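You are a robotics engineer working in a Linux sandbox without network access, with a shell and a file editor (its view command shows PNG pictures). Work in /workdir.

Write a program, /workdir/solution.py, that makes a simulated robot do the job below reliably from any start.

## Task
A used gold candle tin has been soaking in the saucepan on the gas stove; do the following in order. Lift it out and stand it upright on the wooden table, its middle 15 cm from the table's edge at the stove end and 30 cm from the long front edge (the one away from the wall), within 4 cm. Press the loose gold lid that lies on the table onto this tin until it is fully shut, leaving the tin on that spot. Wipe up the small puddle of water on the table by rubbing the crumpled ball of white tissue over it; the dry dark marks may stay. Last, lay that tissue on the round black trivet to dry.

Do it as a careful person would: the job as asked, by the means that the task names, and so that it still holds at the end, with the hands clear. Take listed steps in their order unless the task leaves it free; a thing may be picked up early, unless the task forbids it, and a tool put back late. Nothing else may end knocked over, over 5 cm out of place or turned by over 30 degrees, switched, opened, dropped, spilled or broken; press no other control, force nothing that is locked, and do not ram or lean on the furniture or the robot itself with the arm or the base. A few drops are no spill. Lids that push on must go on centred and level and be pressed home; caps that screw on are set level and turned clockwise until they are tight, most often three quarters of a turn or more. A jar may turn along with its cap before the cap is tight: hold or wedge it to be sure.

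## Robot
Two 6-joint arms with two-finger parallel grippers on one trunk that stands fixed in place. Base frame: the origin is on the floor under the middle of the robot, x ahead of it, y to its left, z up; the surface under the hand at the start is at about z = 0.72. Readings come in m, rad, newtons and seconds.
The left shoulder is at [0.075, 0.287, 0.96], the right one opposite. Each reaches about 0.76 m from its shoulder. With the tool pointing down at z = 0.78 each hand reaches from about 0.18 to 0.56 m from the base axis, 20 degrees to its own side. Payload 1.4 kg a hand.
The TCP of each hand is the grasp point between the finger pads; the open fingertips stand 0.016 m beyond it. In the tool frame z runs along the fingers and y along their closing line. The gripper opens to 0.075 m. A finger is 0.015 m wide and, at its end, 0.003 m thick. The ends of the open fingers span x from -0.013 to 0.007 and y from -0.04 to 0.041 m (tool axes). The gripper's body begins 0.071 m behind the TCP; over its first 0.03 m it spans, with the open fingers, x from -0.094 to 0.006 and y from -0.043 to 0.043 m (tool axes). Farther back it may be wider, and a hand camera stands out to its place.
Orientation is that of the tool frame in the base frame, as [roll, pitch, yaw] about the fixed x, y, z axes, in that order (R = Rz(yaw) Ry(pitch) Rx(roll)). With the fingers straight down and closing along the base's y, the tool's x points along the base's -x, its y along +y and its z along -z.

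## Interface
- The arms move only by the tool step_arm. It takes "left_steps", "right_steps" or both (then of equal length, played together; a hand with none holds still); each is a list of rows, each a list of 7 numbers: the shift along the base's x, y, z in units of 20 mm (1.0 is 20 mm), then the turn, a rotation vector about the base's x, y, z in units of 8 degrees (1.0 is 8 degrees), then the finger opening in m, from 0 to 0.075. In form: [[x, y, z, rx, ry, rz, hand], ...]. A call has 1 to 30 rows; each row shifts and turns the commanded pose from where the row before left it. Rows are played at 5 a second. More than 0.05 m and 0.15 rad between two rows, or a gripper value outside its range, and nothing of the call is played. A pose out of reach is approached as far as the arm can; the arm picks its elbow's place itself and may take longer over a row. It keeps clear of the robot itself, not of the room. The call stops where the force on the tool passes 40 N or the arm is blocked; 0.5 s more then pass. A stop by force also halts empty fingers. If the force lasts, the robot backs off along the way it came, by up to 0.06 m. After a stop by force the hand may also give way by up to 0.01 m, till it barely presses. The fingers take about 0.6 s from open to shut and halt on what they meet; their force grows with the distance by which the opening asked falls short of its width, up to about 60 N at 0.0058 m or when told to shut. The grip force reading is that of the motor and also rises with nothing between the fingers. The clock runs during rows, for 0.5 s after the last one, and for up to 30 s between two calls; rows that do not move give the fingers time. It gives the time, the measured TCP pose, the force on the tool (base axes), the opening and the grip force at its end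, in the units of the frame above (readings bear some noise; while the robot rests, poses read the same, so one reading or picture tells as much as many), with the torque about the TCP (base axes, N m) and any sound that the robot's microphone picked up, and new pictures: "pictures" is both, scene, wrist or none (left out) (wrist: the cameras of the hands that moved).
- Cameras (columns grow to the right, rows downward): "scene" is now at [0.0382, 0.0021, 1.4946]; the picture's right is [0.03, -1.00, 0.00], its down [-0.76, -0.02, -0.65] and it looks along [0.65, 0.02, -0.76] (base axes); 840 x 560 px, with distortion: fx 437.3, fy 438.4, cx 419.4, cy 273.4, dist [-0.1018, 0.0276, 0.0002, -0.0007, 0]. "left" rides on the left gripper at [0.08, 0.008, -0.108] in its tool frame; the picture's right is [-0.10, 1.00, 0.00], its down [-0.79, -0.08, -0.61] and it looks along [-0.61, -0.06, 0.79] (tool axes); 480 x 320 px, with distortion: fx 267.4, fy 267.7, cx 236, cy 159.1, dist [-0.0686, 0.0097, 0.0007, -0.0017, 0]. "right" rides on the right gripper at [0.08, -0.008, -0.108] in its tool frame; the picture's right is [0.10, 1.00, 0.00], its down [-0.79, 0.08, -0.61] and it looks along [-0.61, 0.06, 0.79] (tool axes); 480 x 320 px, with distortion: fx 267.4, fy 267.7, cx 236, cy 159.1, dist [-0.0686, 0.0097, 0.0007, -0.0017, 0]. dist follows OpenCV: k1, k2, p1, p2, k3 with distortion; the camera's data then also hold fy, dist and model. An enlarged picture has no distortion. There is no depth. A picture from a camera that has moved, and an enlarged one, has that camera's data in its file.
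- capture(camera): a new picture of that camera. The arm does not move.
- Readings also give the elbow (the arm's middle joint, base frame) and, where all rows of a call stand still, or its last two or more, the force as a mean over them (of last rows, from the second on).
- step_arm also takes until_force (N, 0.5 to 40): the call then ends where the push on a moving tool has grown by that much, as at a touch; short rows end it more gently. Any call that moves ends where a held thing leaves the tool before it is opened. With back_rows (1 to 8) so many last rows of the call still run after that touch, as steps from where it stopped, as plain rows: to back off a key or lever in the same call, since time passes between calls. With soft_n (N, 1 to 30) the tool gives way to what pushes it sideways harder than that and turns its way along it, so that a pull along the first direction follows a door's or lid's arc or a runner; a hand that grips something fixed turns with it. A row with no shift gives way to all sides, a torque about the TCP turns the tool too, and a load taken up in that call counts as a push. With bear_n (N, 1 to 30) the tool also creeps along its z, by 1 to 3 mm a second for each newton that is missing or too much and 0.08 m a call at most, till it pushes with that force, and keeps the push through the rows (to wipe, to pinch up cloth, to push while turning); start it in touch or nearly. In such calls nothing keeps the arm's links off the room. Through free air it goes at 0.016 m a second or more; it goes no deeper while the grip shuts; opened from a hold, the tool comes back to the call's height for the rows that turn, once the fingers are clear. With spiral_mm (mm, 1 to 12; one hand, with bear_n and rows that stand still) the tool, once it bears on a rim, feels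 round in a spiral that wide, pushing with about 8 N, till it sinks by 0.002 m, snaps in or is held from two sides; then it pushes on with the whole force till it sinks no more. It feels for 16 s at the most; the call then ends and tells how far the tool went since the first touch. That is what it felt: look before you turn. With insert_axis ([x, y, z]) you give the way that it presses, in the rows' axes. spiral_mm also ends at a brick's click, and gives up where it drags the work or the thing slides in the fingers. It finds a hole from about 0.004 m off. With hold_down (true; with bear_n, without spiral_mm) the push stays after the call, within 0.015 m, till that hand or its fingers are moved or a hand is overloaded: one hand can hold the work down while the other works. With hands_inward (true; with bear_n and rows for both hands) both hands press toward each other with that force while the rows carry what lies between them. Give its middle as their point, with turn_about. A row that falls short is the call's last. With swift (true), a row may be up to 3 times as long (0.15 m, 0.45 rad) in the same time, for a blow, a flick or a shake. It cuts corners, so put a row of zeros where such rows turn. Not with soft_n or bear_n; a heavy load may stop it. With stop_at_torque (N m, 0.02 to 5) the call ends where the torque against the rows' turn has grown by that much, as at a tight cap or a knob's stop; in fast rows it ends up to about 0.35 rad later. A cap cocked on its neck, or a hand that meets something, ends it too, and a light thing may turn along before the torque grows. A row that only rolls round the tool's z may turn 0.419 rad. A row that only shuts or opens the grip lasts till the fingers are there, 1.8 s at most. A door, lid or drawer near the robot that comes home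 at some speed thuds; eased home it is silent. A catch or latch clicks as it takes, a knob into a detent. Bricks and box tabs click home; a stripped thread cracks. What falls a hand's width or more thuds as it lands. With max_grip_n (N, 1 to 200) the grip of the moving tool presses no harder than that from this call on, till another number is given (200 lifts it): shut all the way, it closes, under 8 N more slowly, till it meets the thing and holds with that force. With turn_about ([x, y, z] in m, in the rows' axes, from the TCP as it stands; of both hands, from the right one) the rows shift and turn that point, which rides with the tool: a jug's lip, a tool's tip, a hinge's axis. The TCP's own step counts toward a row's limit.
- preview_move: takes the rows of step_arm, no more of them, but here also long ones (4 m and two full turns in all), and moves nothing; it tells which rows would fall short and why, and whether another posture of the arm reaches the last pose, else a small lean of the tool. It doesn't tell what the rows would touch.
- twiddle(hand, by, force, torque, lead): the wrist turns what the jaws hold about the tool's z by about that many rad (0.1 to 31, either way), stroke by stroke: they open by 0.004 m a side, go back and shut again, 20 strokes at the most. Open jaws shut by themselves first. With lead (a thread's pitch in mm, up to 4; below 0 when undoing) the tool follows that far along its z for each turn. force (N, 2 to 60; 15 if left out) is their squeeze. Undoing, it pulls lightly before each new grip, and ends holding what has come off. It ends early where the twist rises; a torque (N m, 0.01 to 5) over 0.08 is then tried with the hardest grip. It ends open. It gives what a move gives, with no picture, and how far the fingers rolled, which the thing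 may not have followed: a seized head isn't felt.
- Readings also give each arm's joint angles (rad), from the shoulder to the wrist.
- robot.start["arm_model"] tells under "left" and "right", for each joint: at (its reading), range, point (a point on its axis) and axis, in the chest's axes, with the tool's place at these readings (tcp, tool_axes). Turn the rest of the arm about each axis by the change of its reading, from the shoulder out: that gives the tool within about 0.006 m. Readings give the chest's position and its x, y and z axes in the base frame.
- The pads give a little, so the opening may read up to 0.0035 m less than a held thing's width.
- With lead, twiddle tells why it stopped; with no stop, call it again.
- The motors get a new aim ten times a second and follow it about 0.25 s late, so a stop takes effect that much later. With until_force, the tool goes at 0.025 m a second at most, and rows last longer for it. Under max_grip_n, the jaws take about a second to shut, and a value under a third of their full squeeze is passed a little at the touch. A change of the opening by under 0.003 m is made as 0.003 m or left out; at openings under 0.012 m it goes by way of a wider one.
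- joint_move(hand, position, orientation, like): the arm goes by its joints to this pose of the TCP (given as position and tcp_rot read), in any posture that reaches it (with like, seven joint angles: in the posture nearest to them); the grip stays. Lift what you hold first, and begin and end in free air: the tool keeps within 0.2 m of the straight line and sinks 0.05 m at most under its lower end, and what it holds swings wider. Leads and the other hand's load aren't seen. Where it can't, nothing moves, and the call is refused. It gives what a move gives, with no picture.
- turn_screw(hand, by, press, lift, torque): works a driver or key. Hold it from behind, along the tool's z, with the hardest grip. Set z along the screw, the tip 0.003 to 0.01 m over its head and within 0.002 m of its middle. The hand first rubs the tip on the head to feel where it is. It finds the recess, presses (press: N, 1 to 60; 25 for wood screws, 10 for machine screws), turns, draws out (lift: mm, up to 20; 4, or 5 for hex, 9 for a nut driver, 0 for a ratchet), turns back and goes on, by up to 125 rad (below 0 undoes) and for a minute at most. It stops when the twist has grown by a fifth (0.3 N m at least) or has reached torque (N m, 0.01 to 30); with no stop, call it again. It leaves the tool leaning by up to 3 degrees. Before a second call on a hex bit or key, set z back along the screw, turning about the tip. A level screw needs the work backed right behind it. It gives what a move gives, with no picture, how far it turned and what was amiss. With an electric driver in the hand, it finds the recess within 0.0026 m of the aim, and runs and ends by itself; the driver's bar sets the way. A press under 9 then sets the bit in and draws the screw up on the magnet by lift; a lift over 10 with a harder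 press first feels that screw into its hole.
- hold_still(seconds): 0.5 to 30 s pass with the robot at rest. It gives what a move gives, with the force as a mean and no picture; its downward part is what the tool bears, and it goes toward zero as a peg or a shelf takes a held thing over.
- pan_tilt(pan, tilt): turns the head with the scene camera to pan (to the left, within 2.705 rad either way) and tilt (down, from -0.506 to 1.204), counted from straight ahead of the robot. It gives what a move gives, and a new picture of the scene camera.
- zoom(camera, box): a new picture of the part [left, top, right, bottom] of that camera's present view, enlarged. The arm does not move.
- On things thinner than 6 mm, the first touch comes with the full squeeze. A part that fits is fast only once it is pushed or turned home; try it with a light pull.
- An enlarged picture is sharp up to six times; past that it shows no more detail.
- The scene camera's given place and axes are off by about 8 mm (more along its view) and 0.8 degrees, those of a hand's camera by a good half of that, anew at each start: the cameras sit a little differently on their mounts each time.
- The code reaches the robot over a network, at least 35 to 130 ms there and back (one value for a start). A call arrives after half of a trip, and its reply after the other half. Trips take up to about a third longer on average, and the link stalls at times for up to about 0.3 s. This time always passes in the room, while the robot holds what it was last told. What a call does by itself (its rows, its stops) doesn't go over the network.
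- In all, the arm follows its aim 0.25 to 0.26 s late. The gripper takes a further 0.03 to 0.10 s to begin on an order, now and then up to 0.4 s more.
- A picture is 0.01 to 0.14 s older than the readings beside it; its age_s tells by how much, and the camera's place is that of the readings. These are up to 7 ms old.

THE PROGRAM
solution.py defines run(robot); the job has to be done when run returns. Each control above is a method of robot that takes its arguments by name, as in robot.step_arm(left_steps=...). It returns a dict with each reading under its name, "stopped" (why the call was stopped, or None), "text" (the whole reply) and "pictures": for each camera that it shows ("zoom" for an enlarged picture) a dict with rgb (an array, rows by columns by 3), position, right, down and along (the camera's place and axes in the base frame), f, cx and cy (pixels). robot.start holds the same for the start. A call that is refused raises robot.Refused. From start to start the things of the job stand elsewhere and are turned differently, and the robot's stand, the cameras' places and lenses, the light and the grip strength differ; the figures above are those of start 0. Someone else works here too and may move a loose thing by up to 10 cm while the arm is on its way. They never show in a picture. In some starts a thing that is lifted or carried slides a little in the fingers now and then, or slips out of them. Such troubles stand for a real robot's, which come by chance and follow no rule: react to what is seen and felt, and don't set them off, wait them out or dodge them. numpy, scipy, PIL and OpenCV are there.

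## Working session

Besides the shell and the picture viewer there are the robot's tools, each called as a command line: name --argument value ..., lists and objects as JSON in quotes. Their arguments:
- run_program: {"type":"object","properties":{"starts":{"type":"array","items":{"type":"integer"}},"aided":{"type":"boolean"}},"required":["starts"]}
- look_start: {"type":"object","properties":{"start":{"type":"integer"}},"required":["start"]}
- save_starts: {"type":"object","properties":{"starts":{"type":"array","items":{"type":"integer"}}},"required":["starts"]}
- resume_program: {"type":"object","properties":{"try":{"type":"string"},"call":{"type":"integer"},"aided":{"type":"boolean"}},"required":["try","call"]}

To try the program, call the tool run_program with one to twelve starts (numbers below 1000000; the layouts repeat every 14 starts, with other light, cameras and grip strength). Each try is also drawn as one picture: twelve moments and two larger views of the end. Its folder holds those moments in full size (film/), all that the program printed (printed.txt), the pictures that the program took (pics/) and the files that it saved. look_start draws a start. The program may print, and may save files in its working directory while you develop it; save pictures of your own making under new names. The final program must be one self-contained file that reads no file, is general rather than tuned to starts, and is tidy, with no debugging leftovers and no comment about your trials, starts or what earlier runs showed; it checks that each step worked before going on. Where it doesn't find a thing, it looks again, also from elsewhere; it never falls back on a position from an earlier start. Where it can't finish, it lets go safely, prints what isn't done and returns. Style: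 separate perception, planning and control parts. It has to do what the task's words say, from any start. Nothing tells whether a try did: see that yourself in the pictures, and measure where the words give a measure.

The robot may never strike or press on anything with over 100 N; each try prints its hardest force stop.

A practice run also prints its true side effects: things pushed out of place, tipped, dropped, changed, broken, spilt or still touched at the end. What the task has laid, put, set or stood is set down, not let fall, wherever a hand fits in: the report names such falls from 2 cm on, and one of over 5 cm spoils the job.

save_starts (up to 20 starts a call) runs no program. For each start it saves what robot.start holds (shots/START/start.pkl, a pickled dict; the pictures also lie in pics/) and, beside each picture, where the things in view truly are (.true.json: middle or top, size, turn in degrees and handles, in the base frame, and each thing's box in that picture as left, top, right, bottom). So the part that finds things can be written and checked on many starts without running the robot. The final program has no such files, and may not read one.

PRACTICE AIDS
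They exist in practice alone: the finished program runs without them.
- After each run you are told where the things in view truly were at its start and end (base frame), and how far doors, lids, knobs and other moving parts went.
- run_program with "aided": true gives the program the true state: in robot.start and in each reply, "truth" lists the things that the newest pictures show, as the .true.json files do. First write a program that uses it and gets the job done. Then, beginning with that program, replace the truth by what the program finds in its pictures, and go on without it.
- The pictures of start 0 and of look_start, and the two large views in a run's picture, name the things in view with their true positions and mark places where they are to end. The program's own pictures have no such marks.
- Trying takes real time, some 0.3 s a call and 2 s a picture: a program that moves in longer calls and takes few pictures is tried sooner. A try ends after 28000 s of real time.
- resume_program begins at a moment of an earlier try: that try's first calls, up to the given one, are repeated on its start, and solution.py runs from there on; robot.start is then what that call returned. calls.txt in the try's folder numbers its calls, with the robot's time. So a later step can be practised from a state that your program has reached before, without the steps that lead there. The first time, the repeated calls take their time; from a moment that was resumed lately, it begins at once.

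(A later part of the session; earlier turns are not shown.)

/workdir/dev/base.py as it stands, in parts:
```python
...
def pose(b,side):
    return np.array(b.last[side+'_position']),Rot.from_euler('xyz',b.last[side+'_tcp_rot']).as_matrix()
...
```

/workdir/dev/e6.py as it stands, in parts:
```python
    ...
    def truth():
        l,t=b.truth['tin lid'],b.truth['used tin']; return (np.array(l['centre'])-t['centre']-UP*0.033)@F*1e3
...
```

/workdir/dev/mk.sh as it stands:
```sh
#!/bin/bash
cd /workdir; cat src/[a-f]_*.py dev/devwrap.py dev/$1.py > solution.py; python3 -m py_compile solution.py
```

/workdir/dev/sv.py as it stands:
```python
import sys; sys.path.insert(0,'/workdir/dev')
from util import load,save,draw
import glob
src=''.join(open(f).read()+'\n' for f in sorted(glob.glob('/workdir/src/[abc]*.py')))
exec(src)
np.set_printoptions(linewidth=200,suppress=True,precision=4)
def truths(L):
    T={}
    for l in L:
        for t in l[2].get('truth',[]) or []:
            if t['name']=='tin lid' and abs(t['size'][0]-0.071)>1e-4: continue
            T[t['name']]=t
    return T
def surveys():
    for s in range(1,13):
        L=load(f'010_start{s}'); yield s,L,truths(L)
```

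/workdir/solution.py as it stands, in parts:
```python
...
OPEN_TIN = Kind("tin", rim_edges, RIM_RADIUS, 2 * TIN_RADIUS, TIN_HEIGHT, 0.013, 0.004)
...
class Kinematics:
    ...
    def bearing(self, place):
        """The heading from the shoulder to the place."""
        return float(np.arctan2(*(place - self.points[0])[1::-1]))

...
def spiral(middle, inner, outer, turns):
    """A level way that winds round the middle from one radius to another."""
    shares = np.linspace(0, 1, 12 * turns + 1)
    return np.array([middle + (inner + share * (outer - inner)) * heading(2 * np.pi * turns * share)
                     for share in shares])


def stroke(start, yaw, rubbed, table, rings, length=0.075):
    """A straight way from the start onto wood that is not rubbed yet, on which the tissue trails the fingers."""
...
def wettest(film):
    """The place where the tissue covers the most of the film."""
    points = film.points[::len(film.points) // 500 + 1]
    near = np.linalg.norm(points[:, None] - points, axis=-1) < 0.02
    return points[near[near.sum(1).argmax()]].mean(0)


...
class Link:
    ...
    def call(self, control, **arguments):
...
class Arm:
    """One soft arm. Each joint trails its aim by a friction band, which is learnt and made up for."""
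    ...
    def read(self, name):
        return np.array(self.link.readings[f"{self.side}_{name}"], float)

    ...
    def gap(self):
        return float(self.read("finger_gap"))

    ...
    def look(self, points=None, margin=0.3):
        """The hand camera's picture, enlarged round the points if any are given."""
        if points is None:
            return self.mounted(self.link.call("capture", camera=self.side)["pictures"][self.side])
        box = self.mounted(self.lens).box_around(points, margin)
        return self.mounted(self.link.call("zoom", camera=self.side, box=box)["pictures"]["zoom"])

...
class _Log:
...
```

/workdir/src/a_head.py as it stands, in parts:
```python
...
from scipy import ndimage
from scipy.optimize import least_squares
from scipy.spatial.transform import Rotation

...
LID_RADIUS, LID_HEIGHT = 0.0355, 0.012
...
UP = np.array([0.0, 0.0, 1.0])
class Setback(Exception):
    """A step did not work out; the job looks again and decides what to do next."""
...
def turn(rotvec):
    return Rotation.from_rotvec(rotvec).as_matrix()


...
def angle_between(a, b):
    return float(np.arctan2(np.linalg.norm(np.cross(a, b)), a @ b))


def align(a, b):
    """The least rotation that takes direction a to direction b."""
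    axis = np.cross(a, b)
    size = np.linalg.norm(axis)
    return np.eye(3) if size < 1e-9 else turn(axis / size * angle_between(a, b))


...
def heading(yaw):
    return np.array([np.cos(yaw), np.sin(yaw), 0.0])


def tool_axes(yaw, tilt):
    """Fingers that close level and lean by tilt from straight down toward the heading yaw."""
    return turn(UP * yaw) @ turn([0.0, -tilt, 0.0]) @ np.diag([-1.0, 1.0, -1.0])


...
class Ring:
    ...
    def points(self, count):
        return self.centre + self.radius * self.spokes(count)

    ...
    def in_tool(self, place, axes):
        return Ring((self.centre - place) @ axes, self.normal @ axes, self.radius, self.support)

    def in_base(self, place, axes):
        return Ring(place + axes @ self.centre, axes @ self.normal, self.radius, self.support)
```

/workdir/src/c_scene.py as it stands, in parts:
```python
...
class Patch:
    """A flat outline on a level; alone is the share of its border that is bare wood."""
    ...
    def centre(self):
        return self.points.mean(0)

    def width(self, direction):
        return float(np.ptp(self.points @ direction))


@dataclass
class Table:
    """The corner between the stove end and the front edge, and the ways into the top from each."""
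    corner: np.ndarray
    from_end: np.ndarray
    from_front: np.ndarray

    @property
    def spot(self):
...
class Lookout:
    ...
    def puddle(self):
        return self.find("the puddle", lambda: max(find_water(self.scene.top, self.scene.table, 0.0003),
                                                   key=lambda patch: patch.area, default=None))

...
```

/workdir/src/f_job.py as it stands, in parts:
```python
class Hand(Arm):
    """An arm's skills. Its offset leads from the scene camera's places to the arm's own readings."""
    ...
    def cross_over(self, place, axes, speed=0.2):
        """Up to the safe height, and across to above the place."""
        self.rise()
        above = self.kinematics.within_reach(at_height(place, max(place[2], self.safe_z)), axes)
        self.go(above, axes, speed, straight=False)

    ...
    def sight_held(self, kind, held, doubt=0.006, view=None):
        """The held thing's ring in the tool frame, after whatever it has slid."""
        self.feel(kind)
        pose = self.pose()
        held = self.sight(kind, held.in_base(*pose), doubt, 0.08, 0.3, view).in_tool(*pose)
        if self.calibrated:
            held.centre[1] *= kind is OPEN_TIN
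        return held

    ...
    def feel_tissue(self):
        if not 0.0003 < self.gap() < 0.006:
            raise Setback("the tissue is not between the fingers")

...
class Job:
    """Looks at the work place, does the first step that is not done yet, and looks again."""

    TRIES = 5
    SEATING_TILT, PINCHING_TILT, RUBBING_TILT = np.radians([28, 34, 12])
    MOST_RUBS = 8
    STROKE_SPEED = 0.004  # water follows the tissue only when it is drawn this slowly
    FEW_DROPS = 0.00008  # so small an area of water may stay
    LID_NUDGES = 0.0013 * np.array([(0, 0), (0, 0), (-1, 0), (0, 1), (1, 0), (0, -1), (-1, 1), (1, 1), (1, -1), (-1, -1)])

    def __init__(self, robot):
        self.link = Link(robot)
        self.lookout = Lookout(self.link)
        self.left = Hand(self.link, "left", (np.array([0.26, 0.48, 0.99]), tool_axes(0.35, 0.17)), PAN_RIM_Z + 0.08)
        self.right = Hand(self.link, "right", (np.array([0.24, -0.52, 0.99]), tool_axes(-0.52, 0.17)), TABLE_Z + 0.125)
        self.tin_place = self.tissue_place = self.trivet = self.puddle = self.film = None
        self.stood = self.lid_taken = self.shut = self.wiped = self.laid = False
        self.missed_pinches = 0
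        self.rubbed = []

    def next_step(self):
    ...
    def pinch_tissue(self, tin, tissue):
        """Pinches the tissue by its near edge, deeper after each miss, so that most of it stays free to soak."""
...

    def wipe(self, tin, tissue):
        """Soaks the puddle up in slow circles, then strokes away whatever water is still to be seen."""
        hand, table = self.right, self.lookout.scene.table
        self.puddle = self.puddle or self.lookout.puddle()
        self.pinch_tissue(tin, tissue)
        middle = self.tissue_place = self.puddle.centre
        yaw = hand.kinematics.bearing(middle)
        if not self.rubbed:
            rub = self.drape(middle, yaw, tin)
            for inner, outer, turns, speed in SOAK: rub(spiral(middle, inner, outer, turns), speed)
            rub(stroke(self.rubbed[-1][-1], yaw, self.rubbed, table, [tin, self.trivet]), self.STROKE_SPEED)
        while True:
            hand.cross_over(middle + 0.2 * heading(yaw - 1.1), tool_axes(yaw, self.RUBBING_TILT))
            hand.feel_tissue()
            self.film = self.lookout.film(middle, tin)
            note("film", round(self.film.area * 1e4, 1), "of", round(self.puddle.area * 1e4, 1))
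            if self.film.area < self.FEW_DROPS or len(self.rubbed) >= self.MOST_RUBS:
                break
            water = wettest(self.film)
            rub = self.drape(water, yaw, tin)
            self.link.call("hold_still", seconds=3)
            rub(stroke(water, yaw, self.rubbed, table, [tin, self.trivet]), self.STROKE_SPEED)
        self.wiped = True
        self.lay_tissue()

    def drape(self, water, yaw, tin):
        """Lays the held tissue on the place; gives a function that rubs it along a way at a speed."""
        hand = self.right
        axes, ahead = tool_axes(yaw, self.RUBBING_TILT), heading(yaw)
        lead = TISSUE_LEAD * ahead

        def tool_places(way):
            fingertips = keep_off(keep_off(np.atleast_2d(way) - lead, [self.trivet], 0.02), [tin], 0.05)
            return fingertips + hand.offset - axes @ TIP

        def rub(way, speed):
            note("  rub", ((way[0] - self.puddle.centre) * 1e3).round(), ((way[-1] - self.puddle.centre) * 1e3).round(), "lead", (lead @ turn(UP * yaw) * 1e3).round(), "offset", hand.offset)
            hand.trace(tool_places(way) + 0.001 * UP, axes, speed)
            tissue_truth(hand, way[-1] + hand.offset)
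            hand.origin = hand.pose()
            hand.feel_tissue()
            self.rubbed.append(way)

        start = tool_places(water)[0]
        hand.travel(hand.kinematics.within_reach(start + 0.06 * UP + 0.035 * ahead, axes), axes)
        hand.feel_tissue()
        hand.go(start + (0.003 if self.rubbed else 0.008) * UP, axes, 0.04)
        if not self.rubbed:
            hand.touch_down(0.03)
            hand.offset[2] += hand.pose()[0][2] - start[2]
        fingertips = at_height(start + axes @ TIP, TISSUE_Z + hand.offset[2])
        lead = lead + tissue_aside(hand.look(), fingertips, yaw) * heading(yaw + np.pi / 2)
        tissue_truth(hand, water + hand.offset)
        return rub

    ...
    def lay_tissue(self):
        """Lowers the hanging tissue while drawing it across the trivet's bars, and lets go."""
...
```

View /workdir/dev/a.png

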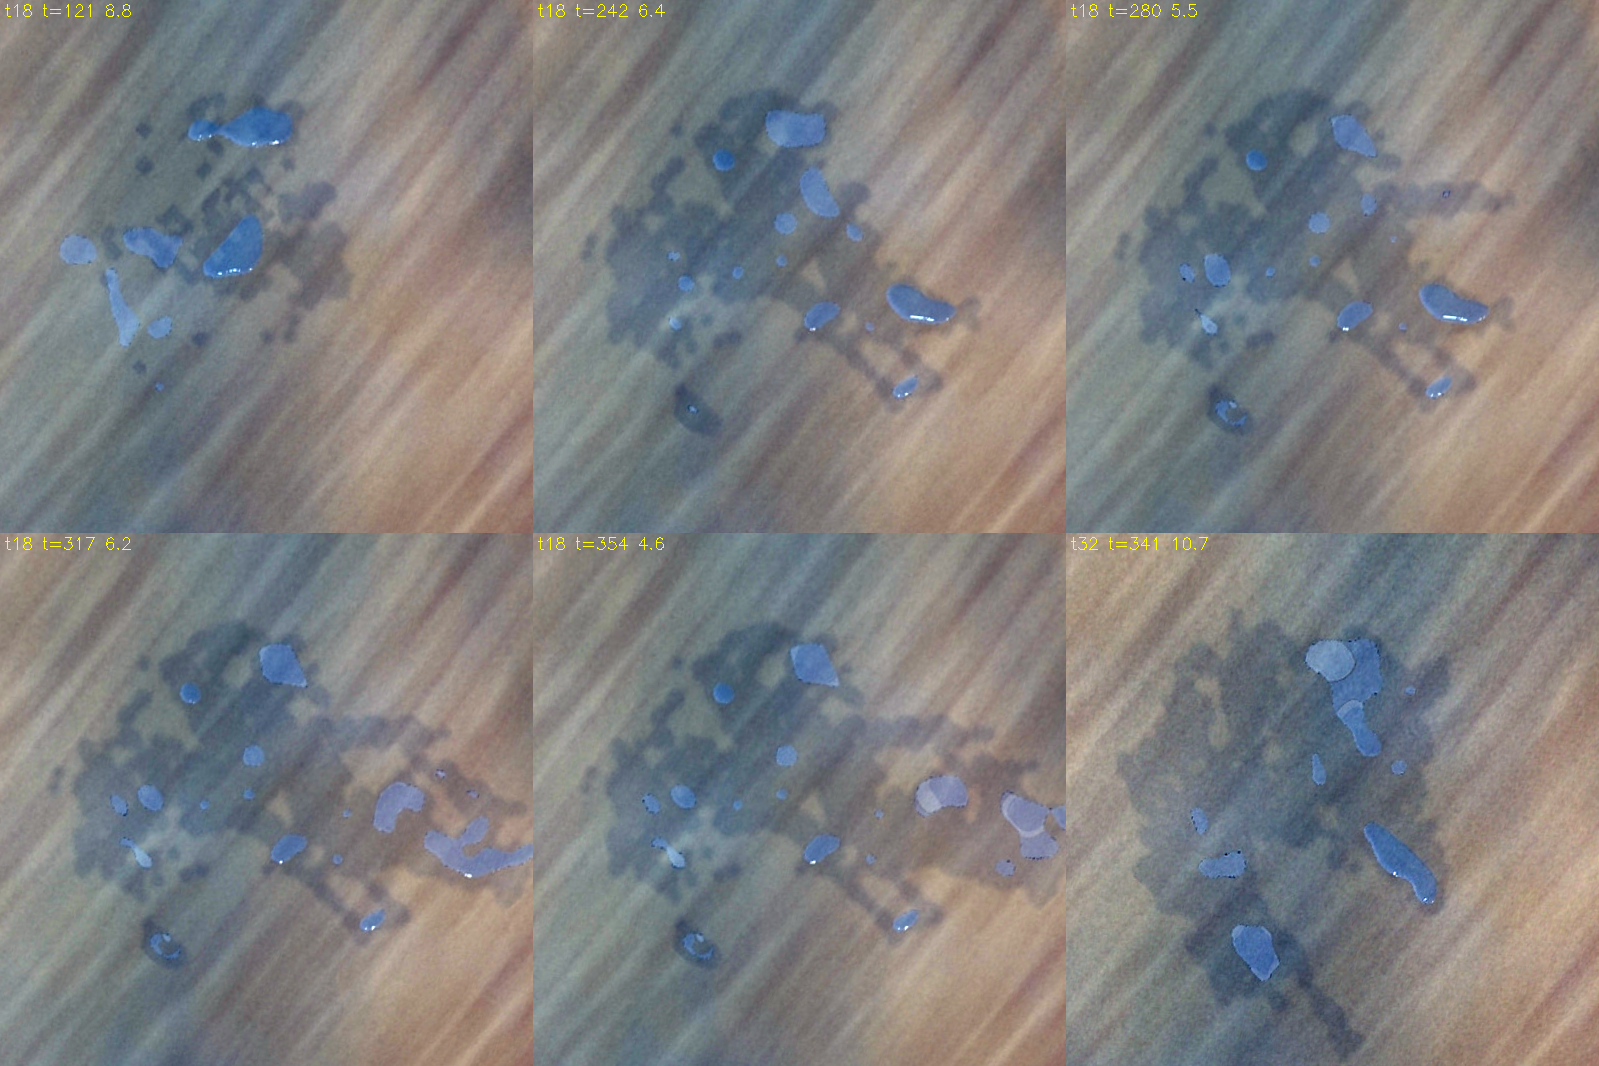

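```bash
cd /workdir; cp -r src src_bak1; python3 - <<'E'
import re
p='src/f_job.py'; s=open(p).read()
a=s.index('    def wipe(self, tin, tissue):'); b=s.index('    def drape(self')
s=s[:a]+'''    def wipe(self, tin, tissue):
        """Soaks the puddle up in slow circles, then strokes over the drops that are still to be seen."""
        hand, table = self.right, self.lookout.scene.table
        self.puddle = self.puddle or self.lookout.puddle()
        self.pinch_tissue(tin, tissue)
        middle = self.tissue_place = self.puddle.centre
        yaw = hand.kinematics.bearing(middle)
        for _ in range(self.MOST_STROKES + 3):
            hand.cross_over(middle + 0.2 * heading(yaw - 1.1), tool_axes(yaw, self.RUBBING_TILT))
            hand.feel_tissue()
            film = self.lookout.film(middle, tin)
            drops = film.away_from(self.stroked, 0.02)
            note("film", round(film.area * 1e4, 1), "of", round(self.puddle.area * 1e4, 1), "share", round(film.share_of(self.puddle), 2), "drops", round(drops.area * 1e4, 1))
            if not self.rubbed or film.share_of(self.puddle) > 0.6:
                rub = self.drape(middle, yaw, tin)
                for inner, outer, speed in self.SOAKING_CIRCLES:
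                    rub(spiral(middle, inner, outer, 3), speed)
                start = self.rubbed[-1][-1]
            elif drops.area > self.FEW_DROPS and len(self.stroked) < self.MOST_STROKES:
                start = wettest(drops)
                rub = self.drape(start, yaw, tin)
                self.link.call("hold_still", seconds=3)
                self.stroked.append(start)
            else:
                self.wiped = True
                return self.lay_tissue()
            rub(stroke(start, yaw, self.rubbed, table, [tin, self.trivet]), self.STROKE_SPEED)
        raise Setback("the puddle is still there")

'''+s[b:]
s=s.replace('''    MOST_RUBS = 8
''','''    SOAKING_CIRCLES = (0.004, 0.008, 0.006), (0.008, 0.018, 0.008)  # first radius, last radius and speed
    MOST_STROKES = 4
''')
s=s.replace("self.trivet = self.puddle = self.film = None","self.trivet = self.puddle = None")
s=s.replace("        self.rubbed = []\n","        self.rubbed, self.stroked = [], []\n")
s=s.replace('''        if self.calibrated:
            held.centre[1] *= kind is OPEN_TIN
''','''        if self.calibrated and kind is not OPEN_TIN:
            held.centre[1] = 0.0  # the fingers centre a lid more exactly than its outline shows
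''')
s=s.replace('''    LID_NUDGES = 0.0013 * np.array([(0, 0), (0, 0), (-1, 0), (0, 1), (1, 0), (0, -1), (-1, 1), (1, 1), (1, -1), (-1, -1)])
''','''    LID_NUDGES = 0.0013 * np.array([(0, 0), (0, 0), (-1, 0), (0, 1), (1, 0), (0, -1),
                                    (-1, 1), (1, 1), (1, -1), (-1, -1)])
''')
open(p,'w').write(s)
p='src/c_scene.py'; s=open(p).read()
s=s.replace('''        return float(np.ptp(self.points @ direction))
''','''        return float(np.ptp(self.points @ direction))

    def share_of(self, other):
        """How much of the other patch this one covers."""
        return float(np.mean(KDTree(self.points).query(other.points)[0] < 0.001))

    def away_from(self, places, distance):
        """The part of the patch that is farther than the distance from all the places."""
        keep = KDTree(np.reshape(places, (-1, 3))).query(self.points)[0] > distance
        return Patch(self.points[keep], self.area * keep.sum() / max(len(keep), 1), self.alone)
''')
open(p,'w').write(s)
p='src/a_head.py'; s=open(p).read()
s=s.replace("from scipy.optimize import least_squares\n","from scipy.spatial import KDTree\n")
open(p,'w').write(s)
E
grep -n least_squares src/*; python3 - <<'E'
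from scipy.spatial import KDTree; import numpy as np
print(KDTree(np.zeros((0,3))).query(np.ones((2,3)))[0], KDTree(np.ones((2,3))).query(np.zeros((0,3)))[0], KDTree(np.reshape([],(-1,3))).query(np.zeros((0,3)))[0])
E
cat > dev/final.sh <<'E'
#!/bin/bash
cd /workdir; cat src/[a-f]_*.py | grep -v -e 'note(' -e 'probe(' -e 'tissue_truth(' -e STOP_AFTER_LID > solution.py; python3 -m py_compile solution.py
E
chmod +x dev/final.sh
cat > dev/j1.py <<'E'
def note(*a):
    print(_b.n,'t=%.0f'%_job.link.readings['time'],*a,file=open('notes.txt','a'))
    if a[0] in('end',): print(_b.n,*a)
STOP_AFTER_LID=False
def tissue_truth(hand,aim):
    if _b.truth.get('crumpled tissue'):
        hand.look(); t=_b.truth['crumpled tissue']; F=turn(UP*hand.kinematics.bearing(aim)); note('    tissue-tcp',((t['centre']-hand.pose()[0])@F*1e3).round(),'-aim',((t['centre']-aim)@F*1e3).round(),'open',t['lies_open'],'z',hand.pose()[0][2],hand.gap())
def probe(hand,held,rim,F,tag):
    l=held.in_base(*hand.pose()); est=(l.centre-l.normal*LID_HEIGHT-rim.centre)@(align(UP,rim.normal)@F)*1e3
    if 'used tin' in _b.truth:
        if tag=='hover': hand.look(np.r_[rim.points(12),l.points(12)],0.15)
        a,t=_b.truth['tin lid'],_b.truth['used tin']
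        note('   ',tag,'est',est.round(1),'true',((np.array(a['centre'])-t['centre']-UP*0.033)@F*1e3).round(1),'tilt',a['tilt'],'lean',np.degrees(angle_between(l.normal,rim.normal)).round(1),'sup',round(held.support,2))
    else: note('   ',tag,'est',est.round(1))
_s=Hand.sight
def _sight(self,kind,ring,doubt,lean,least,view=None):
    f=_s(self,kind,ring,doubt,lean,0,view)
    if view is None or f.support<least: note('  sight',kind.name,f.centre,np.degrees(f.normal[:2]).round(1),'sup',round(f.support,2),'moved',((f.centre-ring.centre)*1e3).round(1),'tool',(f.in_tool(*self.pose()).centre*1e3).round(1))
    if f.support<least: raise Setback(f"the {kind.name} is not where the {self.side} hand expects it")
    return f
Hand.sight=_sight
_c=Arm.calibrate_camera
def _cal(self):
    o=self.camera_place; r=_c(self); note('calib',self.side,r,((self.camera_place-o)*1e3).round(1)); return r
Arm.calibrate_camera=_cal
def run(robot):
    global _b,_job
    _b=_Log(robot); _job=Job(_b); _job.run(); note('end',len(_job.rubbed),_job.link.sounds)
E
grep -n "least_squares" dev/base.py dev/sv.py | head -3; dev/mk.sh j1; sed -i 's/^STOP_AFTER_LID=False/STOP_AFTER_LID=True/' solution.py
```

```text
[inf inf] [] []
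```

run_program --starts '[41,42,43,44,45,46,47,48,49,50,51,52]' --aided true

```text
start 41: the program ran to its end; ended at 172 s after 129 calls; force stops 0; side effects: none; picture: runs/039_start41/film.png
truly, at the start (base frame, m): used tin middle [0.389, 0.233, 0.775], turned -45.0 degrees; table middle top [0.601, -0.177, 0.72], turned -45.0 degrees; crumpled tissue middle [0.658, -0.157, 0.729], its own corners [[0.613, -0.15, 0.726], [0.663, -0.19, 0.72], [0.699, -0.158, 0.72], [0.656, -0.124, 0.721]], 61% lying open; trivet top [0.522, -0.368, 0.738], turned 44.0 degrees; saucepan middle [0.431, 0.176, 0.785], turned -57.0 degrees; gas knob middle [0.272, 0.213, 0.644], turned to -0.0 degrees (shut 0.0, open -120.0); trivet middle [0.522, -0.368, 0.729], turned 44.0 degrees; tin lid middle [0.58, -0.042, 0.726], turned -45.0 degrees; pen cap middle [0.623, 0.198, 0.724], turned -108.0 degrees; bottle cap middle [0.692, 0.158, 0.772], turned -37.0 degrees; tin lid middle [0.677, 0.226, 0.769], turned -47.0 degrees; lighter middle [0.69, -0.062, 0.726], turned -15.0 degrees; tin lid middle [0.704, 0.103, 0.769], turned -51.0 degrees; fineliner pen middle [0.66, 0.187, 0.724], turned -108.0 degrees; oil bottle middle [0.692, 0.158, 0.749], turned -37.0 degrees; candle tin middle [0.677, 0.226, 0.747], turned -47.0 degrees
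truly, at the end (base frame, m): used tin middle [0.451, -0.092, 0.747], turned -74.0 degrees; table middle top [0.601, -0.177, 0.72], turned -45.0 degrees; crumpled tissue middle [0.658, -0.157, 0.729], its own corners [[0.613, -0.15, 0.726], [0.663, -0.19, 0.72], [0.699, -0.158, 0.72], [0.656, -0.124, 0.721]], 61% lying open; trivet top [0.522, -0.368, 0.738], turned 44.0 degrees; saucepan middle [0.431, 0.176, 0.785], turned -57.0 degrees; trivet middle [0.522, -0.368, 0.729], turned 44.0 degrees; gas knob middle [0.272, 0.213, 0.644], turned to -0.0 degrees (shut 0.0, open -120.0)
truly, parts that move: gas knob turns from 0 (shut) to -120 (open) degrees: -0 at the start, -0 to -0 on the way, -0 at the end
Setback: the tin is not where the left hand expects it
122 heard: snap
Not done: the puddle is wiped up
Not done: the tissue lies on the trivet
129 end 0 snap

start 42: the program ran to its end; ended at 174 s after 124 calls; force stops 1, the hardest at 40 N; side effects: none; picture: runs/039_start42/film.png
truly, at the start (base frame, m): used tin middle [0.389, 0.234, 0.775], turned -45.0 degrees; table middle top [0.601, -0.177, 0.72], turned -45.0 degrees; crumpled tissue middle [0.658, -0.156, 0.729], its own corners [[0.613, -0.15, 0.726], [0.663, -0.19, 0.72], [0.699, -0.158, 0.72], [0.656, -0.124, 0.721]], 61% lying open; trivet top [0.557, -0.457, 0.738], turned -122.0 degrees; saucepan middle [0.431, 0.176, 0.785], turned -57.0 degrees; gas knob middle [0.272, 0.213, 0.644], turned to -0.0 degrees (shut 0.0, open -120.0); tin lid middle [0.58, -0.042, 0.726], turned -45.0 degrees; pen cap middle [0.623, 0.198, 0.724], turned -108.0 degrees; tin lid middle [0.677, 0.226, 0.769], turned -47.0 degrees; bottle cap middle [0.691, 0.158, 0.772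], turned -37.0 degrees; fineliner pen middle [0.66, 0.188, 0.724], turned -108.0 degrees; tin lid middle [0.704, 0.104, 0.769], turned -51.0 degrees; oil bottle middle [0.691, 0.158, 0.749], turned -37.0 degrees; candle tin middle [0.677, 0.226, 0.747], turned -47.0 degrees; bottle cap middle [0.716, 0.165, 0.772], turned 75.0 degrees; tin lid middle [0.701, 0.036, 0.751], turned -43.0 degrees
truly, at the end (base frame, m): used tin middle [0.451, -0.096, 0.747], turned -83.0 degrees; table middle top [0.601, -0.177, 0.72], turned -45.0 degrees; crumpled tissue middle [0.658, -0.156, 0.729], its own corners [[0.613, -0.15, 0.726], [0.663, -0.19, 0.72], [0.699, -0.158, 0.72], [0.656, -0.124, 0.721]], 61% lying open; trivet top [0.557, -0.457, 0.738], turned -122.0 degrees; saucepan middle [0.431, 0.176, 0.785], turned -57.0 degrees; trivet middle [0.557, -0.457, 0.729], turned -122.0 degrees; gas knob middle [0.272, 0.213, 0.644], turned to -0.0 degrees (shut 0.0, open -120.0)
truly, parts that move: gas knob turns from 0 (shut) to -120 (open) degrees: -0 at the start, -0 to -0 on the way, -0 at the end; lighter button slides from 0 (shut) to 4 (open) mm: -0 at the start, -0 to -0 on the way, -0 at the end
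74 STOPPED stopped in row 3 (right hand): the force on the tool passed its limit at 40 N (the readings are from after the stop); the commanded pose is now the measured one
Setback: the right arm stopped: stopped in row 3 (right hand): the force on the tool passed its limit at 40 N (the readings are from after the stop); the commanded pose is now the measured one
117 heard: snap
Not done: the puddle is wiped up
Not done: the tissue lies on the trivet
124 end 0 snap

start 43: the program ran to its end; ended at 162 s after 118 calls; force stops 0; side effects: none; picture: runs/039_start43/film.png
truly, at the start (base frame, m): used tin middle [0.424, 0.269, 0.775], turned -45.0 degrees; table middle top [0.636, -0.141, 0.72], turned -45.0 degrees; crumpled tissue middle [0.694, -0.121, 0.729], its own corners [[0.648, -0.115, 0.726], [0.698, -0.155, 0.72], [0.734, -0.123, 0.72], [0.691, -0.089, 0.721]], 61% lying open; trivet top [0.574, -0.397, 0.738], turned -117.0 degrees; saucepan middle [0.467, 0.212, 0.785], turned -57.0 degrees; gas knob middle [0.308, 0.248, 0.644], turned to -0.0 degrees (shut 0.0, open -120.0)
truly, at the end (base frame, m): used tin middle [0.486, -0.047, 0.747], turned -85.0 degrees; table middle top [0.636, -0.141, 0.72], turned -45.0 degrees; crumpled tissue middle [0.694, -0.121, 0.729], its own corners [[0.648, -0.115, 0.726], [0.698, -0.155, 0.72], [0.734, -0.123, 0.72], [0.691, -0.089, 0.721]], 61% lying open; trivet top [0.574, -0.397, 0.738], turned -117.0 degrees; saucepan middle [0.467, 0.212, 0.785], turned -57.0 degrees; gas knob middle [0.308, 0.248, 0.644], turned to -0.0 degrees (shut 0.0, open -120.0); trivet middle [0.574, -0.397, 0.729], turned -117.0 degrees
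truly, parts that move: gas knob turns from 0 (shut) to -120 (open) degrees: -0 at the start, -0 to -0 on the way, -0 at the end; lighter button slides from 0 (shut) to 4 (open) mm: -0 at the start, -0 to -0 on the way, -0 at the end
112 heard: snap
Not done: the puddle is wiped up
Not done: the tissue lies on the trivet
118 end 0 snap

start 44: the program ran to its end; ended at 387 s after 333 calls; force stops 0; side effects: none; picture: runs/039_start44/film.png
truly, at the start (base frame, m): used tin middle [0.389, 0.233, 0.775], turned -45.0 degrees; table middle top [0.601, -0.177, 0.72], turned -45.0 degrees; crumpled tissue middle [0.658, -0.157, 0.729], its own corners [[0.613, -0.15, 0.726], [0.663, -0.19, 0.72], [0.699, -0.158, 0.72], [0.656, -0.124, 0.721]], 61% lying open; saucepan middle [0.431, 0.176, 0.785], turned -57.0 degrees; tin lid middle [0.58, -0.042, 0.726], turned -45.0 degrees; trivet middle [0.583, -0.315, 0.729], turned 44.0 degrees; gas knob middle [0.272, 0.213, 0.644], turned to -0.0 degrees (shut 0.0, open -120.0); bottle cap middle [0.712, 0.326, 0.907], turned -45.0 degrees; brown bottle middle [0.712, 0.326, 0.816], turned -45.0 degrees
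truly, at the end (base frame, m): used tin middle [0.444, -0.09, 0.747], turned -82.0 degrees; table middle top [0.601, -0.177, 0.72], turned -45.0 degrees; crumpled tissue middle [0.658, -0.157, 0.729], its own corners [[0.613, -0.15, 0.726], [0.663, -0.19, 0.72], [0.699, -0.158, 0.72], [0.656, -0.124, 0.721]], 61% lying open; trivet top [0.583, -0.315, 0.738], turned 44.0 degrees; saucepan middle [0.431, 0.176, 0.785], turned -57.0 degrees
truly, parts that move: gas knob turns from 0 (shut) to -120 (open) degrees: -0 at the start, -0 to -0 on the way, -0 at the end; lighter button slides from 0 (shut) to 4 (open) mm: -0 at the start, -0 to -0 on the way, -0 at the end
Setback: the lid is not where the right hand expects it
294 heard: snap
Setback: the lidded tin is not where the left hand expects it
Not done: the puddle is wiped up
Not done: the tissue lies on the trivet
333 end 0 snap

start 45: the program ran to its end; ended at 358 s after 290 calls; force stops 0; side effects: none; picture: runs/039_start45/film.png
truly, at the start (base frame, m): used tin middle [0.424, 0.198, 0.775], turned -45.0 degrees; table middle top [0.636, -0.212, 0.72], turned -45.0 degrees; crumpled tissue middle [0.694, -0.192, 0.729], its own corners [[0.648, -0.185, 0.726], [0.698, -0.226, 0.72], [0.734, -0.194, 0.72], [0.691, -0.159, 0.721]], 61% lying open; trivet top [0.607, -0.387, 0.738], turned 22.0 degrees; saucepan middle [0.467, 0.141, 0.785], turned -57.0 degrees; gas knob middle [0.308, 0.178, 0.644], turned to -0.0 degrees (shut 0.0, open -120.0); trivet middle [0.607, -0.387, 0.729], turned 22.0 degrees; tin lid middle [0.615, -0.078, 0.726], turned -45.0 degrees
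truly, at the end (base frame, m): used tin middle [0.496, -0.137, 0.747], turned -67.0 degrees; table middle top [0.636, -0.212, 0.72], turned -45.0 degrees; crumpled tissue middle [0.694, -0.192, 0.729], its own corners [[0.648, -0.185, 0.726], [0.698, -0.226, 0.72], [0.734, -0.194, 0.72], [0.691, -0.159, 0.721]], 61% lying open; trivet top [0.607, -0.387, 0.738], turned 22.0 degrees; saucepan middle [0.467, 0.141, 0.785], turned -57.0 degrees; tin lid middle [0.365, -0.171, 0.726], turned -78.0 degrees
truly, parts that move: gas knob turns from 0 (shut) to -120 (open) degrees: -0 at the start, -0 to -0 on the way, -0 at the end; lighter button slides from 0 (shut) to 4 (open) mm: -0 at the start, -0 to -0 on the way, -0 at the end
Setback: the lid does not go over the rim
Setback: the tin is not where the left hand expects it
Setback: the lid is nowhere to be seen
Setback: the lid is nowhere to be seen
Setback: the lid is nowhere to be seen
Setback: the lid is nowhere to be seen
Not done: the lid is shut
Not done: the puddle is wiped up
Not done: the tissue lies on the trivet
290 end 0

start 46: the program ran to its end; ended at 165 s after 122 calls; force stops 0; side effects: none; picture: runs/039_start46/film.png
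truly, at the start (base frame, m): used tin middle [0.389, 0.234, 0.775], turned -45.0 degrees; table middle top [0.601, -0.177, 0.72], turned -45.0 degrees; crumpled tissue middle [0.658, -0.156, 0.729], its own corners [[0.613, -0.15, 0.726], [0.663, -0.19, 0.72], [0.699, -0.158, 0.72], [0.656, -0.124, 0.721]], 61% lying open; trivet top [0.601, -0.442, 0.738], turned -17.0 degrees; saucepan middle [0.431, 0.176, 0.785], turned -57.0 degrees; gas knob middle [0.272, 0.213, 0.644], turned to -0.0 degrees (shut 0.0, open -120.0); pen cap middle [0.623, 0.198, 0.724], turned -108.0 degrees; tin lid middle [0.677, 0.226, 0.769], turned -47.0 degrees; tin lid middle [0.58, -0.042, 0.726], turned -45.0 degrees; bottle cap middle [0.691, 0.158, 0.772], turned -37.0 degrees; fineliner pen middle [0.66, 0.188, 0.724], turned -108.0 degrees; candle tin middle [0.677, 0.226, 0.747], turned -47.0 degrees; oil bottle middle [0.691, 0.158, 0.749], turned -37.0 degrees; tin lid middle [0.704, 0.104, 0.769], turned -51.0 degrees; bottle cap middle [0.712, 0.326, 0.907], turned -45.0 degrees; bottle cap middle [0.716, 0.165, 0.772], turned 75.0 degrees
truly, at the end (base frame, m): used tin middle [0.451, -0.102, 0.747], turned -87.0 degrees; table middle top [0.601, -0.177, 0.72], turned -45.0 degrees; crumpled tissue middle [0.658, -0.156, 0.729], its own corners [[0.613, -0.15, 0.726], [0.663, -0.19, 0.72], [0.699, -0.158, 0.72], [0.656, -0.124, 0.721]], 61% lying open; trivet top [0.601, -0.442, 0.738], turned -17.0 degrees; saucepan middle [0.431, 0.176, 0.785], turned -57.0 degrees; gas knob middle [0.272, 0.213, 0.644], turned to -0.0 degrees (shut 0.0, open -120.0)
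truly, parts that move: gas knob turns from 0 (shut) to -120 (open) degrees: -0 at the start, -0 to -0 on the way, -0 at the end; lighter button slides from 0 (shut) to 4 (open) mm: -0 at the start, -0 to -0 on the way, -0 at the end
115 heard: snap
Not done: the puddle is wiped up
Not done: the tissue lies on the trivet
122 end 0 snap

start 47: the program ran to its end; ended at 161 s after 119 calls; force stops 0; side effects: none; picture: runs/039_start47/film.png
truly, at the start (base frame, m): used tin middle [0.389, 0.233, 0.775], turned -45.0 degrees; table middle top [0.601, -0.177, 0.72], turned -45.0 degrees; crumpled tissue middle [0.658, -0.157, 0.729], its own corners [[0.613, -0.15, 0.726], [0.663, -0.19, 0.72], [0.699, -0.158, 0.72], [0.656, -0.124, 0.721]], 61% lying open; saucepan middle [0.431, 0.176, 0.785], turned -57.0 degrees; trivet middle [0.552, -0.356, 0.729], turned 71.0 degrees; gas knob middle [0.272, 0.213, 0.644], turned to -0.0 degrees (shut 0.0, open -120.0); tin lid middle [0.58, -0.042, 0.726], turned -45.0 degrees; pen cap middle [0.623, 0.198, 0.724], turned -108.0 degrees; lighter middle [0.69, -0.062, 0.726], turned -15.0 degrees; tin lid middle [0.677, 0.226, 0.769], turned -47.0 degrees; bottle cap middle [0.692, 0.158, 0.772], turned -37.0 degrees
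truly, at the end (base frame, m): used tin middle [0.453, -0.084, 0.747], turned -84.0 degrees; table middle top [0.601, -0.177, 0.72], turned -45.0 degrees; crumpled tissue middle [0.658, -0.157, 0.729], its own corners [[0.613, -0.15, 0.726], [0.663, -0.19, 0.72], [0.699, -0.158, 0.72], [0.656, -0.124, 0.721]], 61% lying open; trivet top [0.552, -0.356, 0.738], turned 71.0 degrees; saucepan middle [0.431, 0.176, 0.785], turned -57.0 degrees; gas knob middle [0.272, 0.213, 0.644], turned to -0.0 degrees (shut 0.0, open -120.0); trivet middle [0.552, -0.356, 0.729], turned 71.0 degrees
truly, parts that move: gas knob turns from 0 (shut) to -120 (open) degrees: -0 at the start, -0 to -0 on the way, -0 at the end
112 heard: snap
Not done: the puddle is wiped up
Not done: the tissue lies on the trivet
119 end 0 snap

start 48: the program ran to its end; ended at 167 s after 127 calls; force stops 0; side effects: none; picture: runs/039_start48/film.png
truly, at the start (base frame, m): used tin middle [0.389, 0.233, 0.775], turned -45.0 degrees; table middle top [0.601, -0.177, 0.72], turned -45.0 degrees; crumpled tissue middle [0.658, -0.157, 0.729], its own corners [[0.613, -0.15, 0.726], [0.663, -0.19, 0.72], [0.699, -0.158, 0.72], [0.656, -0.124, 0.721]], 61% lying open; trivet top [0.527, -0.438, 0.738], turned -136.0 degrees; trivet middle [0.527, -0.438, 0.729], turned -136.0 degrees; saucepan middle [0.431, 0.176, 0.785], turned -57.0 degrees; tin lid middle [0.58, -0.042, 0.726], turned -45.0 degrees; lighter middle [0.69, -0.062, 0.726], turned -15.0 degrees; gas knob middle [0.272, 0.213, 0.644], turned to -0.0 degrees (shut 0.0, open -120.0)
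truly, at the end (base frame, m): used tin middle [0.469, -0.086, 0.747], turned -84.0 degrees; table middle top [0.601, -0.177, 0.72], turned -45.0 degrees; crumpled tissue middle [0.658, -0.157, 0.729], its own corners [[0.613, -0.15, 0.726], [0.663, -0.19, 0.72], [0.699, -0.158, 0.72], [0.656, -0.124, 0.721]], 61% lying open; trivet top [0.527, -0.438, 0.738], turned -136.0 degrees; saucepan middle [0.431, 0.176, 0.785], turned -57.0 degrees; trivet middle [0.527, -0.438, 0.729], turned -136.0 degrees; gas knob middle [0.272, 0.213, 0.644], turned to -0.0 degrees (shut 0.0, open -120.0)
truly, parts that move: gas knob turns from 0 (shut) to -120 (open) degrees: -0 at the start, -0 to -0 on the way, -0 at the end; lighter button slides from 0 (shut) to 4 (open) mm: -0 at the start, -0 to -0 on the way, -0 at the end; scale power button slides from 0 (shut) to 1 (open) mm: -0 at the start, -0 to -0 on the way, -0 at the end; scale tare button slides from 0 (shut) to 1 (open) mm: -0 at the start, -0 to -0 on the way, -0 at the end
120 heard: snap
Not done: the puddle is wiped up
Not done: the tissue lies on the trivet
127 end 0 snap

start 49: the program ran to its end; ended at 151 s after 107 calls; force stops 0; side effects: none; picture: runs/039_start49/film.png
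truly, at the start (base frame, m): used tin middle [0.389, 0.233, 0.775], turned -45.0 degrees; table middle top [0.601, -0.177, 0.72], turned -45.0 degrees; crumpled tissue middle [0.658, -0.157, 0.729], its own corners [[0.613, -0.15, 0.726], [0.663, -0.19, 0.72], [0.699, -0.158, 0.72], [0.656, -0.124, 0.721]], 61% lying open; trivet top [0.545, -0.445, 0.738], turned -167.0 degrees; tin lid middle [0.58, -0.042, 0.726], turned -45.0 degrees; saucepan middle [0.431, 0.176, 0.785], turned -57.0 degrees; trivet middle [0.545, -0.445, 0.729], turned -167.0 degrees; lighter middle [0.69, -0.062, 0.726], turned -15.0 degrees; gas knob middle [0.272, 0.213, 0.644], turned to -0.0 degrees (shut 0.0, open -120.0); tin lid middle [0.701, 0.035, 0.751], turned -43.0 degrees; candle tin middle [0.701, 0.035, 0.738], turned -43.0 degrees
truly, at the end (base frame, m): used tin middle [0.445, -0.102, 0.747], turned -82.0 degrees; table middle top [0.601, -0.177, 0.72], turned -45.0 degrees; crumpled tissue middle [0.658, -0.157, 0.729], its own corners [[0.613, -0.15, 0.726], [0.663, -0.19, 0.72], [0.699, -0.158, 0.72], [0.656, -0.124, 0.721]], 61% lying open; trivet top [0.545, -0.445, 0.738], turned -167.0 degrees; saucepan middle [0.431, 0.176, 0.785], turned -57.0 degrees; trivet middle [0.545, -0.445, 0.729], turned -167.0 degrees; gas knob middle [0.272, 0.213, 0.644], turned to -0.0 degrees (shut 0.0, open -120.0)
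truly, parts that move: gas knob turns from 0 (shut) to -120 (open) degrees: -0 at the start, -0 to -0 on the way, -0 at the end
101 heard: snap
Not done: the puddle is wiped up
Not done: the tissue lies on the trivet
107 end 0 snap

start 50: the program ran to its end; ended at 134 s after 96 calls; force stops 0; side effects: none; picture: runs/039_start50/film.png
truly, at the start (base frame, m): used tin middle [0.389, 0.233, 0.775], turned -45.0 degrees; table middle top [0.601, -0.177, 0.72], turned -45.0 degrees; crumpled tissue middle [0.658, -0.157, 0.729], its own corners [[0.613, -0.15, 0.726], [0.663, -0.19, 0.72], [0.699, -0.158, 0.72], [0.656, -0.124, 0.721]], 61% lying open; saucepan middle [0.431, 0.176, 0.785], turned -57.0 degrees; gas knob middle [0.272, 0.213, 0.644], turned to -0.0 degrees (shut 0.0, open -120.0); pen cap middle [0.623, 0.198, 0.724], turned -108.0 degrees; tin lid middle [0.58, -0.042, 0.726], turned -45.0 degrees; tin lid middle [0.677, 0.226, 0.769], turned -47.0 degrees; bottle cap middle [0.692, 0.158, 0.772], turned -37.0 degrees; fineliner pen middle [0.66, 0.187, 0.724], turned -108.0 degrees; candle tin middle [0.677, 0.226, 0.747], turned -47.0 degrees; oil bottle middle [0.692, 0.158, 0.749], turned -37.0 degrees; tin lid middle [0.704, 0.103, 0.769], turned -51.0 degrees; bottle cap middle [0.716, 0.165, 0.772], turned 75.0 degrees; trivet middle [0.564, -0.346, 0.729], turned -20.0 degrees; candle tin middle [0.704, 0.103, 0.747], turned -51.0 degrees
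truly, at the end (base frame, m): used tin middle [0.447, -0.1, 0.747], turned -83.0 degrees; table middle top [0.601, -0.177, 0.72], turned -45.0 degrees; crumpled tissue middle [0.658, -0.157, 0.729], its own corners [[0.613, -0.15, 0.726], [0.663, -0.19, 0.72], [0.699, -0.158, 0.72], [0.656, -0.124, 0.721]], 61% lying open; trivet top [0.564, -0.346, 0.738], turned -20.0 degrees; saucepan middle [0.431, 0.176, 0.785], turned -57.0 degrees; gas knob middle [0.272, 0.213, 0.644], turned to -0.0 degrees (shut 0.0, open -120.0)
truly, parts that move: gas knob turns from 0 (shut) to -120 (open) degrees: -0 at the start, -0 to -0 on the way, -0 at the end
89 heard: snap
Not done: the puddle is wiped up
Not done: the tissue lies on the trivet
96 end 0 snap

start 51: the program ran to its end; ended at 155 s after 106 calls; force stops 0; side effects: none; picture: runs/039_start51/film.png
truly, at the start (base frame, m): used tin middle [0.389, 0.233, 0.775], turned -45.0 degrees; table middle top [0.601, -0.177, 0.72], turned -45.0 degrees; crumpled tissue middle [0.658, -0.157, 0.729], its own corners [[0.613, -0.15, 0.726], [0.663, -0.19, 0.72], [0.699, -0.158, 0.72], [0.656, -0.124, 0.721]], 61% lying open; trivet top [0.598, -0.319, 0.738], turned 108.0 degrees; tin lid middle [0.58, -0.042, 0.726], turned -45.0 degrees; trivet middle [0.598, -0.319, 0.729], turned 108.0 degrees; saucepan middle [0.431, 0.176, 0.785], turned -57.0 degrees; lighter middle [0.69, -0.062, 0.726], turned -15.0 degrees; tin lid middle [0.701, 0.035, 0.751], turned -43.0 degrees; gas knob middle [0.272, 0.213, 0.644], turned to -0.0 degrees (shut 0.0, open -120.0); candle tin middle [0.701, 0.035, 0.738], turned -43.0 degrees; tin lid middle [0.704, 0.103, 0.769], turned -51.0 degrees
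truly, at the end (base frame, m): used tin middle [0.447, -0.103, 0.747], turned -88.0 degrees; table middle top [0.601, -0.177, 0.72], turned -45.0 degrees; crumpled tissue middle [0.658, -0.157, 0.729], its own corners [[0.613, -0.15, 0.726], [0.663, -0.19, 0.72], [0.699, -0.158, 0.72], [0.656, -0.124, 0.721]], 61% lying open; trivet top [0.598, -0.319, 0.738], turned 108.0 degrees; saucepan middle [0.431, 0.176, 0.785], turned -57.0 degrees; gas knob middle [0.272, 0.213, 0.644], turned to -0.0 degrees (shut 0.0, open -120.0)
truly, parts that move: gas knob turns from 0 (shut) to -120 (open) degrees: -0 at the start, -0 to -0 on the way, -0 at the end
99 heard: snap
Not done: the puddle is wiped up
Not done: the tissue lies on the trivet
106 end 0 snap

start 52: the program ran to its end; ended at 127 s after 88 calls; force stops 0; side effects: none; picture: runs/039_start52/film.png
truly, at the start (base frame, m): used tin middle [0.389, 0.233, 0.775], turned -45.0 degrees; table middle top [0.601, -0.177, 0.72], turned -45.0 degrees; crumpled tissue middle [0.658, -0.157, 0.729], its own corners [[0.613, -0.15, 0.726], [0.663, -0.19, 0.72], [0.699, -0.158, 0.72], [0.656, -0.124, 0.721]], 61% lying open; trivet top [0.6, -0.356, 0.738], turned -152.0 degrees; saucepan middle [0.431, 0.176, 0.785], turned -57.0 degrees; gas knob middle [0.272, 0.213, 0.644], turned to -0.0 degrees (shut 0.0, open -120.0); tin lid middle [0.58, -0.042, 0.726], turned -45.0 degrees; pen cap middle [0.623, 0.198, 0.724], turned -108.0 degrees; bottle cap middle [0.692, 0.158, 0.772], turned -37.0 degrees; tin lid middle [0.677, 0.226, 0.769], turned -47.0 degrees; trivet middle [0.6, -0.356, 0.729], turned -152.0 degrees; tin lid middle [0.704, 0.103, 0.769], turned -51.0 degrees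; fineliner pen middle [0.66, 0.187, 0.724], turned -108.0 degrees; oil bottle middle [0.692, 0.158, 0.749], turned -37.0 degrees
truly, at the end (base frame, m): used tin middle [0.449, -0.092, 0.747], turned -83.0 degrees; table middle top [0.601, -0.177, 0.72], turned -45.0 degrees; crumpled tissue middle [0.658, -0.157, 0.729], its own corners [[0.613, -0.15, 0.726], [0.663, -0.19, 0.72], [0.699, -0.158, 0.72], [0.656, -0.124, 0.721]], 61% lying open; trivet top [0.6, -0.356, 0.738], turned -152.0 degrees; saucepan middle [0.431, 0.176, 0.785], turned -57.0 degrees; gas knob middle [0.272, 0.213, 0.644], turned to -0.0 degrees (shut 0.0, open -120.0)
truly, parts that move: gas knob turns from 0 (shut) to -120 (open) degrees: -0 at the start, -0 to -0 on the way, -0 at the end; lighter button slides from 0 (shut) to 4 (open) mm: -0 at the start, -0 to -0 on the way, -0 at the end
81 heard: snap
Not done: the puddle is wiped up
Not done: the tissue lies on the trivet
88 end 0 snap
```

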